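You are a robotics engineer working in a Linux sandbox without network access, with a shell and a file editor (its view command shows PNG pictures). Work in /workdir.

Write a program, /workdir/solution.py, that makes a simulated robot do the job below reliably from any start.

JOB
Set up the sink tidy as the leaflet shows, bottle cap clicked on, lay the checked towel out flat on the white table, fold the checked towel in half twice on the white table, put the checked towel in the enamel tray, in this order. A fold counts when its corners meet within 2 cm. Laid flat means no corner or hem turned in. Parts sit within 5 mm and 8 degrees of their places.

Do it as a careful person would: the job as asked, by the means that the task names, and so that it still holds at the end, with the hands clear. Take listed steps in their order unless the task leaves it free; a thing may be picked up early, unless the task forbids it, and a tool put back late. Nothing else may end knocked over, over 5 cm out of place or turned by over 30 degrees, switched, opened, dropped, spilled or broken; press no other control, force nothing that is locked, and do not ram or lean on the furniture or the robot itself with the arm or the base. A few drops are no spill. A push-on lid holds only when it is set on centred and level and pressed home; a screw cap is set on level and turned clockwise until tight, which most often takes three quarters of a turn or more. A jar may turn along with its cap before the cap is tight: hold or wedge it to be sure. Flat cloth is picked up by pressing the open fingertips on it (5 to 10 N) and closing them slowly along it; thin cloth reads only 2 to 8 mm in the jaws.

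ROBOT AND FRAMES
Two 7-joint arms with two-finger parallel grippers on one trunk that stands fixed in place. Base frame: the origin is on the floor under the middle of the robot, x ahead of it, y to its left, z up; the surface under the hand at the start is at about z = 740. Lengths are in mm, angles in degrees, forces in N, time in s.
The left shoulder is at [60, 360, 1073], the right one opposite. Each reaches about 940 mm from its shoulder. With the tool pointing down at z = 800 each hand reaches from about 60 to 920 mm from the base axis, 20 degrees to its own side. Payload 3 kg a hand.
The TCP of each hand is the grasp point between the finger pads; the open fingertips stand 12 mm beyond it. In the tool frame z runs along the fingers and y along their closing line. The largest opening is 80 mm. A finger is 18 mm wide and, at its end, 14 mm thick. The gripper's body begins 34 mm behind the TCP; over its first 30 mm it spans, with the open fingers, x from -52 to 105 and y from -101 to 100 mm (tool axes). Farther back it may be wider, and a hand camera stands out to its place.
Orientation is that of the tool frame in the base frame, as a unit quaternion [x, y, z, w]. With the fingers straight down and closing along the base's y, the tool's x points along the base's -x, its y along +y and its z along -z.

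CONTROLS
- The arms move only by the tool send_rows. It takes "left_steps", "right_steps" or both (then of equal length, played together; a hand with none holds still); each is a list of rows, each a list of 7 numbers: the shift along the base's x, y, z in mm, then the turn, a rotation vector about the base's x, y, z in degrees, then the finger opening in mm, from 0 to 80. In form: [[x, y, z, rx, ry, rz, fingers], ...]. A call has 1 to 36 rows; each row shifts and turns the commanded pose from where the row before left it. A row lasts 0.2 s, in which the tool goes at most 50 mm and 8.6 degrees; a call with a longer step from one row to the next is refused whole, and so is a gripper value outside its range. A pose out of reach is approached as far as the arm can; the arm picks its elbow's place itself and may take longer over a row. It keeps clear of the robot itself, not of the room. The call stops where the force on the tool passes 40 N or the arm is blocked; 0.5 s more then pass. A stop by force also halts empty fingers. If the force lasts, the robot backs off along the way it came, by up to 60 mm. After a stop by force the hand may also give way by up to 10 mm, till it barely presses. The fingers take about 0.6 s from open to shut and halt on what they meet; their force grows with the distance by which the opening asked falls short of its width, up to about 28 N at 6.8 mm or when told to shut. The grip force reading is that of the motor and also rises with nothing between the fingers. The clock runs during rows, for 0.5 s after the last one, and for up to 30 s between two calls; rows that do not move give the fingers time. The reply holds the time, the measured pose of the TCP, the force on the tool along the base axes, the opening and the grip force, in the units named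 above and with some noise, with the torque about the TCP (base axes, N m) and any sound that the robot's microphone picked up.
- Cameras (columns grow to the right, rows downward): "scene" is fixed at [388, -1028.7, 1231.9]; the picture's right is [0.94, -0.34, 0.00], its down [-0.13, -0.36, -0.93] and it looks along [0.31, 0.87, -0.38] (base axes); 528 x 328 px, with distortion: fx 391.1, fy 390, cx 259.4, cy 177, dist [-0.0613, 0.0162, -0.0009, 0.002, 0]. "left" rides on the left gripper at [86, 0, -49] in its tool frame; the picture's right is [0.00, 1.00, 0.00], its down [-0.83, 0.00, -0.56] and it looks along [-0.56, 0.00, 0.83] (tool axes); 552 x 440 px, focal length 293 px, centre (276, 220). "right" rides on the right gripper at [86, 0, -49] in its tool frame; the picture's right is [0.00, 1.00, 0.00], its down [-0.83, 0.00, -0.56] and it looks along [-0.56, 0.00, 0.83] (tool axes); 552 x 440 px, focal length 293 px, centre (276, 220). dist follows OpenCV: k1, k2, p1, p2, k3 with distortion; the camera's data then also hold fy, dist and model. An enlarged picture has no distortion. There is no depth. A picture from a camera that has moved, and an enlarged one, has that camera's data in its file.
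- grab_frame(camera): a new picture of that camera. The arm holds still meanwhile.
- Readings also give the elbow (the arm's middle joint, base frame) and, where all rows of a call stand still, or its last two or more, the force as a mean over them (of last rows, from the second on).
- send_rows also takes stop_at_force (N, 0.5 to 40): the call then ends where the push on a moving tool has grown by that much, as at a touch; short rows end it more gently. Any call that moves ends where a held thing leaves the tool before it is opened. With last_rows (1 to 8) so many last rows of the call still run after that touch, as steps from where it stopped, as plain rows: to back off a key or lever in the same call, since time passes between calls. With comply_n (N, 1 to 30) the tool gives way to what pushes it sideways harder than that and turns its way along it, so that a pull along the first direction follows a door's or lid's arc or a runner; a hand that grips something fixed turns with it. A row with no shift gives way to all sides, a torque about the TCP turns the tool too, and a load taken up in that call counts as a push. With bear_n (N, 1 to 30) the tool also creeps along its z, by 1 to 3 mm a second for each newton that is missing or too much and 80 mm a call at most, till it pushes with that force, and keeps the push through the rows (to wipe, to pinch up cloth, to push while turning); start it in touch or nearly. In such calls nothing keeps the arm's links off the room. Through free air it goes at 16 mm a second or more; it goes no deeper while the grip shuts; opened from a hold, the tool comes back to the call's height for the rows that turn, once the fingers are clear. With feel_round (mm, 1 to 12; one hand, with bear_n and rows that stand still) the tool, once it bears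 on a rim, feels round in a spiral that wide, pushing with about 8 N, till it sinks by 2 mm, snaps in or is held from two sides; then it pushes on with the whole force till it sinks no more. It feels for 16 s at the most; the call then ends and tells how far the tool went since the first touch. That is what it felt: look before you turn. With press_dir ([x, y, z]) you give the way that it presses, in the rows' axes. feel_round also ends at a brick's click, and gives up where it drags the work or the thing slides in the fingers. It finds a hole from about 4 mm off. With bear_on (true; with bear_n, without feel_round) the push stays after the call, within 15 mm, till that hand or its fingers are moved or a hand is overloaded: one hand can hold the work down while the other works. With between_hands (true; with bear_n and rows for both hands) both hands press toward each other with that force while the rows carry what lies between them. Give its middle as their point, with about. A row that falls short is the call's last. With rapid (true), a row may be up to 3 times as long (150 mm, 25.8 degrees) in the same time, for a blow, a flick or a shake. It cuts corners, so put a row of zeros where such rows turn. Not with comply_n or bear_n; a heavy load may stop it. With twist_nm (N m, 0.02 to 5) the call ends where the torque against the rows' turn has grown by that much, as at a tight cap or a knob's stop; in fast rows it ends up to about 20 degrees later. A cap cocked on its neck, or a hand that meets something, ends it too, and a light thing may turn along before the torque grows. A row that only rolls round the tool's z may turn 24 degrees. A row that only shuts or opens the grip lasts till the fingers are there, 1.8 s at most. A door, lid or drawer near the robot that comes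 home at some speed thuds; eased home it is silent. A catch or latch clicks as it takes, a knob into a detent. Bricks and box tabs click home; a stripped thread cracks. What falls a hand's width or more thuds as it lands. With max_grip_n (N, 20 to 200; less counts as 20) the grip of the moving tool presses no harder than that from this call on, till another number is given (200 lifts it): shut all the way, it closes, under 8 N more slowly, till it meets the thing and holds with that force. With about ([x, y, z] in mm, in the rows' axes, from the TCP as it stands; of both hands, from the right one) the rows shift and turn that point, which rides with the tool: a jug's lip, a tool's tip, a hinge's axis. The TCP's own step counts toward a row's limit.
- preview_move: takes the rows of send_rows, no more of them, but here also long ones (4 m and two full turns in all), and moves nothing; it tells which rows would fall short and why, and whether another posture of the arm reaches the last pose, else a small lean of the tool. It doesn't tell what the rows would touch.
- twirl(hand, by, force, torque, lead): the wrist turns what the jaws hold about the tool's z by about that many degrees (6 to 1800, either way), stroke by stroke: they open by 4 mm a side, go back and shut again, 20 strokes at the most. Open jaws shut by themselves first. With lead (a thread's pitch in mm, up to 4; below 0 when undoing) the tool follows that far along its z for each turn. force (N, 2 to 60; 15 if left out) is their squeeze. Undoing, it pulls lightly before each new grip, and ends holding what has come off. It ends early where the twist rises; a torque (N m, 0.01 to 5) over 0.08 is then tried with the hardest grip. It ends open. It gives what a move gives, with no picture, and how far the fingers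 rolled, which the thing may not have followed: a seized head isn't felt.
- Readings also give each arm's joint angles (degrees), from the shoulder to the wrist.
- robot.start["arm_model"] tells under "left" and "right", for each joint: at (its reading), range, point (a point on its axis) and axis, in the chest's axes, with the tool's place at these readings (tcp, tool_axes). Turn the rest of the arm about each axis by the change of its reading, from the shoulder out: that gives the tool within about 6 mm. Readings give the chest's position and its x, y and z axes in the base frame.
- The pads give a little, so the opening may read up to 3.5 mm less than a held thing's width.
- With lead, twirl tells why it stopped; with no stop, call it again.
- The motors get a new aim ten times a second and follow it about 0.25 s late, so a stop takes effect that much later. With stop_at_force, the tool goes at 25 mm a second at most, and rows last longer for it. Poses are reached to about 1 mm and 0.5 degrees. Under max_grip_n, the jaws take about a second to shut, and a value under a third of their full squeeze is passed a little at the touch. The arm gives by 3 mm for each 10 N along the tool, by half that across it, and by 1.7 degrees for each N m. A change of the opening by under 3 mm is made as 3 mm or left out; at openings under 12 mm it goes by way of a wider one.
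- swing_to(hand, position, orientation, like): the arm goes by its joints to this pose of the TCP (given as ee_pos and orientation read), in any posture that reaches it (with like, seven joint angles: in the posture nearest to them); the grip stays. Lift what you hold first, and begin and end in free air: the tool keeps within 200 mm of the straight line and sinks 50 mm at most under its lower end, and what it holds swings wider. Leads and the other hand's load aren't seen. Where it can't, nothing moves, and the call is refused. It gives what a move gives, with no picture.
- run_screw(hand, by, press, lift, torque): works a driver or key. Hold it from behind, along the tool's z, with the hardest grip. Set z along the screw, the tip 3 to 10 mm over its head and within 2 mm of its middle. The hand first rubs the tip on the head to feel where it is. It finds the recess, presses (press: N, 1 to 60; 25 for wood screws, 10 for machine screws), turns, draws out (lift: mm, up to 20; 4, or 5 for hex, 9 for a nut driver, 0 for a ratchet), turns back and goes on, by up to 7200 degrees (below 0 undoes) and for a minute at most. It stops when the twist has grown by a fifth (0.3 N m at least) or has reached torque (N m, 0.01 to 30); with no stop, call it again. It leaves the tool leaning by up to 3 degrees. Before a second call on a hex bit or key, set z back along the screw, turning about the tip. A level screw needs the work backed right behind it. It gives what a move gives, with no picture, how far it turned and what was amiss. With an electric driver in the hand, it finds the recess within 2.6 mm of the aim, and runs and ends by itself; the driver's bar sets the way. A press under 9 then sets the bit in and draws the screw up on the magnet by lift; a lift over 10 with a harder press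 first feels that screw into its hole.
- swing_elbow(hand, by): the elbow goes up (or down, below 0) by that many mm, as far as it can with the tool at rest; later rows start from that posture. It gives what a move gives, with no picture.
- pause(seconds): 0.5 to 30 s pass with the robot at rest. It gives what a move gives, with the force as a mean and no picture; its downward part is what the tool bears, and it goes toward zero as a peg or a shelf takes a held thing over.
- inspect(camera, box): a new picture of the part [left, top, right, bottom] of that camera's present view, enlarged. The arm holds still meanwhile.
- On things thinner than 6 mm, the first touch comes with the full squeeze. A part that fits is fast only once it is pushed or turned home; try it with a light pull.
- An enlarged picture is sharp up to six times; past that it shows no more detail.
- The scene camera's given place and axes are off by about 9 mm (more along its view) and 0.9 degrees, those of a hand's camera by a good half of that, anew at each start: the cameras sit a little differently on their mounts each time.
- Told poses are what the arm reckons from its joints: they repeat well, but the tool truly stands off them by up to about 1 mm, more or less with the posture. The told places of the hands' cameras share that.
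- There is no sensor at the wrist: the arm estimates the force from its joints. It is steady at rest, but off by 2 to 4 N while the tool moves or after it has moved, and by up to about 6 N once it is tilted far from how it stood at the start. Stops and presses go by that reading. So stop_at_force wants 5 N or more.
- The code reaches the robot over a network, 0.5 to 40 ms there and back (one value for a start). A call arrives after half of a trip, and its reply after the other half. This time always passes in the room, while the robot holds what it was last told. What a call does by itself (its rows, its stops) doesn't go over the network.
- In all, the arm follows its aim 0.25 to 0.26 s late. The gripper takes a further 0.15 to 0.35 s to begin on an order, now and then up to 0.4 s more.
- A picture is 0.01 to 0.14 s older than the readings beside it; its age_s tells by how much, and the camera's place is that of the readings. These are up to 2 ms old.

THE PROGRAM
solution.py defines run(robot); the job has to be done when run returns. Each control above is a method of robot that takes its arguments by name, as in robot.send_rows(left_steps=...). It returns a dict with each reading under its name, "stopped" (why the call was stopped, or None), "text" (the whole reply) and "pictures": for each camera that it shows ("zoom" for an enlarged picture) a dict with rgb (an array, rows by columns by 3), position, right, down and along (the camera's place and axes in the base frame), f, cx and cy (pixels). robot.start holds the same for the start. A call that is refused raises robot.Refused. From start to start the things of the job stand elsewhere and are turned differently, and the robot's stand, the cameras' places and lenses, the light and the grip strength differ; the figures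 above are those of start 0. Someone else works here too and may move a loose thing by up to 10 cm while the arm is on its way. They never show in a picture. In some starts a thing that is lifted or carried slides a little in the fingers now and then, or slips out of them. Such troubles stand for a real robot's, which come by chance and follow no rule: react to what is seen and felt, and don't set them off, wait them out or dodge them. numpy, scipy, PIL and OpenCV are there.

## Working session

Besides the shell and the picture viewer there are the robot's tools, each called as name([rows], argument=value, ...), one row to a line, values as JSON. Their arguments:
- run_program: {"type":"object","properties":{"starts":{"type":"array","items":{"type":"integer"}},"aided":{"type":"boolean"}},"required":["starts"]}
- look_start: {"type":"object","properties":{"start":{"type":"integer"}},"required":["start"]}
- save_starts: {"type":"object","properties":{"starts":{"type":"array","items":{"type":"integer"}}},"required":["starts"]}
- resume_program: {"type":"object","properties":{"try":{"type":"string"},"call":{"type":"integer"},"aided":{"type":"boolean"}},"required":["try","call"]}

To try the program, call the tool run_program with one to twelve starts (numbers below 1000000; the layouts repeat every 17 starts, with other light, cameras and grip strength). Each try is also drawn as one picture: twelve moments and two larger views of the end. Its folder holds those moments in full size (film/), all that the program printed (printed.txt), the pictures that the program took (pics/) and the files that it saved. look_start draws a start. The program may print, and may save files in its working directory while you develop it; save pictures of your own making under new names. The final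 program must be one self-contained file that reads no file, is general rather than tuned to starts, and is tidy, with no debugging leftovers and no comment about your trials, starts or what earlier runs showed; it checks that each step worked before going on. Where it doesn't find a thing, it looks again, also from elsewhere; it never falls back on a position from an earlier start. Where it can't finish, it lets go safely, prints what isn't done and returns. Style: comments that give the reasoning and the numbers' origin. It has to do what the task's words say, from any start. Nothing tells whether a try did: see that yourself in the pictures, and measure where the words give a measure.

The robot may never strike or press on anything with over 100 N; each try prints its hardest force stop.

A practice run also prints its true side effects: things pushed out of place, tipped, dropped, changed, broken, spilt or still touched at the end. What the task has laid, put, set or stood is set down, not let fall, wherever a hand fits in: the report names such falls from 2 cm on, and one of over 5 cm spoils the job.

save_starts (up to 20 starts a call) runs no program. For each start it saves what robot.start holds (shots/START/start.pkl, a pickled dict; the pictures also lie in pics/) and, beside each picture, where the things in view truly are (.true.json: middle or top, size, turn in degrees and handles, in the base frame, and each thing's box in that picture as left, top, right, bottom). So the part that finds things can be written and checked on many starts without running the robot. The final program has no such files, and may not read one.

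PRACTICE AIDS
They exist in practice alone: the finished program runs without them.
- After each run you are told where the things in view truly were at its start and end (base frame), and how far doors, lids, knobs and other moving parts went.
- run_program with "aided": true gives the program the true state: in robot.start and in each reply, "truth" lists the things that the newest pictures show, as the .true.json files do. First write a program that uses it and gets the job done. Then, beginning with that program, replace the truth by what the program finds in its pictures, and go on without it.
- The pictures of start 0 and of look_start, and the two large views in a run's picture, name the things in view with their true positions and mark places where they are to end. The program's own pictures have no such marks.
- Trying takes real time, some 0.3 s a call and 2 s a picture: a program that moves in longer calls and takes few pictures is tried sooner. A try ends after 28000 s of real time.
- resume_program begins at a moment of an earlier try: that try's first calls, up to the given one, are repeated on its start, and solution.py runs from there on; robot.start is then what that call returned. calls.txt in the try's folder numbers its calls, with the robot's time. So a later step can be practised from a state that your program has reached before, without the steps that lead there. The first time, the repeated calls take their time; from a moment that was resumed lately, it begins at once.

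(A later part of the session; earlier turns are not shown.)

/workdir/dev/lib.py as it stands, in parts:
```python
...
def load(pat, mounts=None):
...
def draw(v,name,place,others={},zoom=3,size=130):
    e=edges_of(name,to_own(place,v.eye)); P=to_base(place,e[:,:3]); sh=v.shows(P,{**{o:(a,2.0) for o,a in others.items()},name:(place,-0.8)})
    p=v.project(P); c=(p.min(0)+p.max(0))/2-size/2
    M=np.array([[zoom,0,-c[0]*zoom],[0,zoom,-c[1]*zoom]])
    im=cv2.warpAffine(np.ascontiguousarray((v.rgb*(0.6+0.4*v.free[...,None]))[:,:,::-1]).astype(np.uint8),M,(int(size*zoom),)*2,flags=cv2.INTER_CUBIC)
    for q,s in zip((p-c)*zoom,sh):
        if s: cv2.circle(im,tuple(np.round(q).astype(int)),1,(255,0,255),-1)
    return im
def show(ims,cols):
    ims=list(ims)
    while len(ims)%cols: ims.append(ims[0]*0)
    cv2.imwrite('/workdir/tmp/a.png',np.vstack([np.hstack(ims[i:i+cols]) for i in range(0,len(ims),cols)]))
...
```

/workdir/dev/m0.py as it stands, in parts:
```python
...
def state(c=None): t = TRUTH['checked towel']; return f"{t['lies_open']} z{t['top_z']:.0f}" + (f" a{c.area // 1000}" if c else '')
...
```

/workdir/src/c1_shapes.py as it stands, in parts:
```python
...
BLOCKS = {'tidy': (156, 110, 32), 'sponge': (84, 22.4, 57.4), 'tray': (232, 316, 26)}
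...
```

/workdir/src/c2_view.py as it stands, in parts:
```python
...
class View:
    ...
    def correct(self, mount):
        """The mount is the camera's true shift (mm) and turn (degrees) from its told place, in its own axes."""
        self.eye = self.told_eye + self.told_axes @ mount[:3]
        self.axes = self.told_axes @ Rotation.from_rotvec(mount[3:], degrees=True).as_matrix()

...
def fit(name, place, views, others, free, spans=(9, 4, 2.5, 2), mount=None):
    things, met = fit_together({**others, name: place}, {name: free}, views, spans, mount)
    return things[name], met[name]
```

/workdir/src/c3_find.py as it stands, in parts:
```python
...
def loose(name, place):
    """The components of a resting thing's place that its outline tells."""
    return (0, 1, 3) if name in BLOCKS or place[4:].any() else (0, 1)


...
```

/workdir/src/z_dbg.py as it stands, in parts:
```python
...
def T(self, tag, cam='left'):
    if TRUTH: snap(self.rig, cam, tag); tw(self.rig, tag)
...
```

```bash
cd /workdir; cat > tmp/t.py <<'E'
exec(open('/workdir/dev/lib.py').read())
def log(*a): pass
runs=sorted(glob.glob('runs/017_*')+glob.glob('runs/019_*'))
BLOCKS['squeezed']=(84,19.5,57.4)
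E={}; ims=[]
for r in runs:
    S=[v for v in load(r+'/*_survey.pkl') if v.hand=='right']; O=load(r+'/*_tidy_orbit.pkl'); T={}; [T.update(v.T) for v in S+O]
    m=np.zeros(6); tidy,q=fit('tidy',T['tidy'],O,{},(0,1,3),(16,9,4,2.5,2),m); [v.correct(m) for v in S]
    tidy,q=fit('tidy',tidy,S+O,{},(0,1,3),(9,4,2.5,2,2),m); M={'left':np.zeros(6),'right':m}
    for n in ('sponge','cup','brush','bottle','cap'):
        h,o,s,v,d=[load(f'{r}/*_{n}_{k}.pkl',M)[0] for k in ('hover','open','shut','over','done')]
        if n not in v.T or v.T[n][2]<760: continue
        tool=lambda w,e: Rotation.from_quat(w.state['right_orientation']).inv().apply(e)
        oth=lambda w:{k:p for k,p in w.T.items() if k!=n}
        nm='squeezed' if n=='sponge' else n
        for tag,w,name,free in (('hover',h,n,loose(n,h.T[n])),('open',o,n,loose(n,h.T[n])),('shut',s,nm,loose(n,h.T[n])),('over',v,nm,loose(n,h.T[n])),('over z',v,nm,loose(n,h.T[n])+(2,)),('done',d,n,loose(n,h.T[n])),('done z',d,n,loose(n,h.T[n])+(2,))):
            if n not in w.T: continue
            p,q=fit(name,w.T[n]+[1.5,-1.5,0,0,0,0],[w],oth(w),free)
            E.setdefault((n,tag),[]).append(np.r_[tool(w,(p-w.T[n])[:3]),q])
            if tag=='over' and r in (runs[0],runs[8],runs[14]): ims.append(draw(w,name,p,oth(w),1.1,330))
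        if 'tidy' in v.T:
            K={k:p for k,p in v.T.items() if k!='tidy'}
            p,q=fit('tidy',v.T['tidy']+[1,1,0,0,0,0],[v],K,(0,1,3)); E.setdefault((n,'tidy'),[]).append(np.r_[tool(v,(p-v.T['tidy'])[:3]),q])
            E.setdefault((n,'tidy0'),[]).append(np.r_[tool(v,(tidy-v.T['tidy'])[:3]),q])
            if n!='sponge': E.setdefault((n,'rel'),[]).append(E[n,'over'][-1]-E[n,'tidy'][-1])
for k,e in E.items():
    e=np.array(e); print(f'{k[0]:7}{k[1]:7}',len(e),'mean',e.mean(0),'sd',e.std(0),'max',np.abs(e[:,:3]).max(0),'minq',e[:,3].min().round(2))
show(ims,5)
E
python3 tmp/t.py
```

```text
sponge hover   17 mean [-1.06 -0.03 -0.02  0.92] sd [0.96 0.6  0.11 0.04] max [2.71 1.68 0.39] minq 0.8
sponge open    17 mean [-1.16 -0.06 -0.02  0.95] sd [1.16 0.59 0.05 0.06] max [2.87 1.47 0.19] minq 0.77
sponge shut    17 mean [-2.45 -0.45  0.05  0.8 ] sd [2.03 1.18 0.21 0.18] max [6.49 3.98 0.9 ] minq 0.37
sponge over    17 mean [-1.21 -0.4  -0.02  0.79] sd [0.65 1.87 0.07 0.16] max [2.58 4.42 0.29] minq 0.38
sponge over z  17 mean [-1.54 -0.41  0.7   0.81] sd [0.9  1.68 1.57 0.16] max [3.45 4.42 4.98] minq 0.43
sponge done    17 mean [ 2.05 -0.23  0.    0.92] sd [3.87 0.81 0.02 0.09] max [16.62  1.9   0.06] minq 0.71
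sponge done z  17 mean [ 1.61 -0.24  0.38  0.95] sd [3.11 0.8  4.55 0.06] max [10.1   1.62 10.63] minq 0.79
sponge tidy    17 mean [-0.05 -0.5  -0.01  0.9 ] sd [0.64 1.   0.03 0.07] max [1.95 3.78 0.13] minq 0.73
sponge tidy0   17 mean [ 0.22 -0.1  -0.01  0.9 ] sd [0.51 0.43 0.03 0.07] max [0.96 0.92 0.13] minq 0.73
cup    hover   17 mean [-0.23  0.19 -0.    0.85] sd [0.49 0.45 0.01 0.09] max [1.38 0.93 0.02] minq 0.62
cup    open    17 mean [-1.36 -0.21  0.    0.6 ] sd [0.96 0.69 0.01 0.09] max [4.44 1.45 0.03] minq 0.44
cup    shut    17 mean [-1.3  -0.11  0.    0.61] sd [0.66 0.69 0.01 0.11] max [2.56 1.47 0.03] minq 0.4
cup    over    17 mean [-1.18  0.17  0.01  0.58] sd [0.68 0.93 0.04 0.12] max [2.53 1.87 0.17] minq 0.39
cup    over z  17 mean [ 0.17  0.14 -1.16  0.88] sd [0.52 0.69 0.55 0.07] max [1.29 1.91 2.3 ] minq 0.73
cup    done    17 mean [-0.1  -0.04 -0.    0.81] sd [0.86 0.63 0.02 0.13] max [1.97 1.58 0.07] minq 0.41
cup    done z  17 mean [ 0.78 -0.18 -2.47  0.85] sd [1.22 0.58 2.72 0.07] max [2.19 1.1  6.85] minq 0.66
cup    tidy    17 mean [-0.16 -0.01 -0.    0.86] sd [0.63 0.65 0.01 0.1 ] max [1.26 1.45 0.06] minq 0.65
cup    tidy0   17 mean [-0.04  0.04 -0.    0.86] sd [0.57 0.62 0.01 0.1 ] max [1.74 1.11 0.04] minq 0.65
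cup    rel     17 mean [-1.03  0.18  0.01 -0.28] sd [0.72 0.76 0.05 0.12] max [2.83 2.2  0.23] minq -0.51
brush  hover   18 mean [-0.49  0.19 -0.02  0.91] sd [0.68 0.54 0.06 0.06] max [1.93 1.41 0.22] minq 0.76
brush  open    18 mean [-0.84  0.12 -0.04  0.76] sd [0.65 0.62 0.11 0.06] max [2.13 1.61 0.4 ] minq 0.63
brush  shut    18 mean [-1.02  0.1  -0.03  0.76] sd [0.72 0.65 0.08 0.08] max [2.41 1.76 0.28] minq 0.51
brush  over    18 mean [-0.56  0.15 -0.    0.74] sd [0.89 0.6  0.05 0.06] max [2.38 1.43 0.19] minq 0.66
brush  over z  18 mean [-0.02  0.14 -0.65  0.79] sd [0.92 0.62 0.72 0.07] max [2.16 1.49 2.7 ] minq 0.65
brush  done    18 mean [0.34 0.44 0.02 0.84] sd [0.74 0.75 0.12 0.09] max [1.28 2.16 0.51] minq 0.69
brush  done z  18 mean [ 2.73  0.33 -4.52  0.93] sd [0.81 0.73 1.23 0.05] max [4.7  1.75 6.78] minq 0.83
brush  tidy    18 mean [ 0.17  0.01 -0.    0.95] sd [0.62 0.53 0.01 0.04] max [1.24 1.1  0.05] minq 0.86
brush  tidy0   18 mean [0.07 0.05 0.01 0.95] sd [0.62 0.56 0.02 0.04] max [1.75 1.11 0.09] minq 0.86
brush  rel     18 mean [-0.73  0.14 -0.   -0.21] sd [0.62 0.47 0.05 0.05] max [1.66 1.04 0.18] minq -0.28
bottle hover   18 mean [ 0.04 -0.12 -0.01  0.89] sd [0.53 0.64 0.03 0.05] max [1.15 1.47 0.13] minq 0.75
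bottle open    18 mean [-0.28 -0.1   0.01  0.8 ] sd [0.57 0.67 0.02 0.08] max [1.23 1.46 0.1 ] minq 0.6
bottle shut    18 mean [-0.16 -0.09 -0.    0.82] sd [0.6  0.71 0.01 0.09] max [1.2  1.36 0.02] minq 0.61
bottle over    18 mean [ 1.68  0.16 -0.05  0.77] sd [1.16 0.63 0.18 0.09] max [3.75 1.41 0.79] minq 0.62
bottle over z  18 mean [ 1.8   0.11 -0.19  0.84] sd [0.94 0.64 1.5  0.09] max [3.49 1.45 4.29] minq 0.64
bottle done    18 mean [ 0.63  0.16 -0.01  0.84] sd [0.6  0.68 0.04 0.07] max [2.11 1.45 0.17] minq 0.73
bottle done z  18 mean [ 1.24  0.04 -0.92  0.86] sd [1.39 0.62 1.77 0.07] max [3.49 1.25 3.37] minq 0.7
bottle tidy    18 mean [ 0.1   0.02 -0.    0.94] sd [0.55 0.7  0.01 0.05] max [1.15 1.58 0.04] minq 0.84
bottle tidy0   18 mean [ 0.31  0.03 -0.    0.94] sd [0.43 0.66 0.01 0.05] max [1.1  2.05 0.03] minq 0.84
bottle rel     18 mean [ 1.58  0.14 -0.04 -0.18] sd [1.35 0.63 0.17 0.09] max [3.81 1.25 0.75] minq -0.36
cap    hover   15 mean [-0.32  0.23 -0.04  0.94] sd [0.56 0.6  0.12 0.04] max [1.31 1.16 0.49] minq 0.84
cap    open    15 mean [-1.03  0.23 -0.06  0.67] sd [0.73 0.72 0.18 0.09] max [2.45 1.95 0.69] minq 0.44
cap    shut    15 mean [-1.26  0.14 -0.05  0.74] sd [0.62 0.69 0.15 0.11] max [2.46 1.95 0.58] minq 0.52
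cap    over    15 mean [-1.21  0.23 -0.05  0.69] sd [0.67 0.66 0.13 0.12] max [2.13 1.87 0.49] minq 0.52
cap    over z  15 mean [-0.18  0.23 -0.81  0.82] sd [0.52 0.67 0.4  0.05] max [1.12 1.87 1.44] minq 0.75
cap    done    15 mean [ 0.13  0.38 -0.01  0.93] sd [0.71 0.66 0.02 0.03] max [1.45 1.62 0.07] minq 0.88
cap    done z  15 mean [ 0.39  0.36 -0.38  0.93] sd [0.54 0.66 0.71 0.03] max [1.63 1.62 1.3 ] minq 0.88
cap    tidy    15 mean [-0.24 -0.04  0.    0.92] sd [1.2  1.17 0.01 0.06] max [4.12 3.7  0.02] minq 0.79
cap    tidy0   15 mean [0.12 0.19 0.04 0.92] sd [0.64 0.66 0.13 0.06] max [1.53 1.39 0.53] minq 0.79
cap    rel     15 mean [-0.97  0.27 -0.05 -0.23] sd [1.34 1.06 0.13 0.13] max [3.2  3.51 0.48] minq -0.46
```

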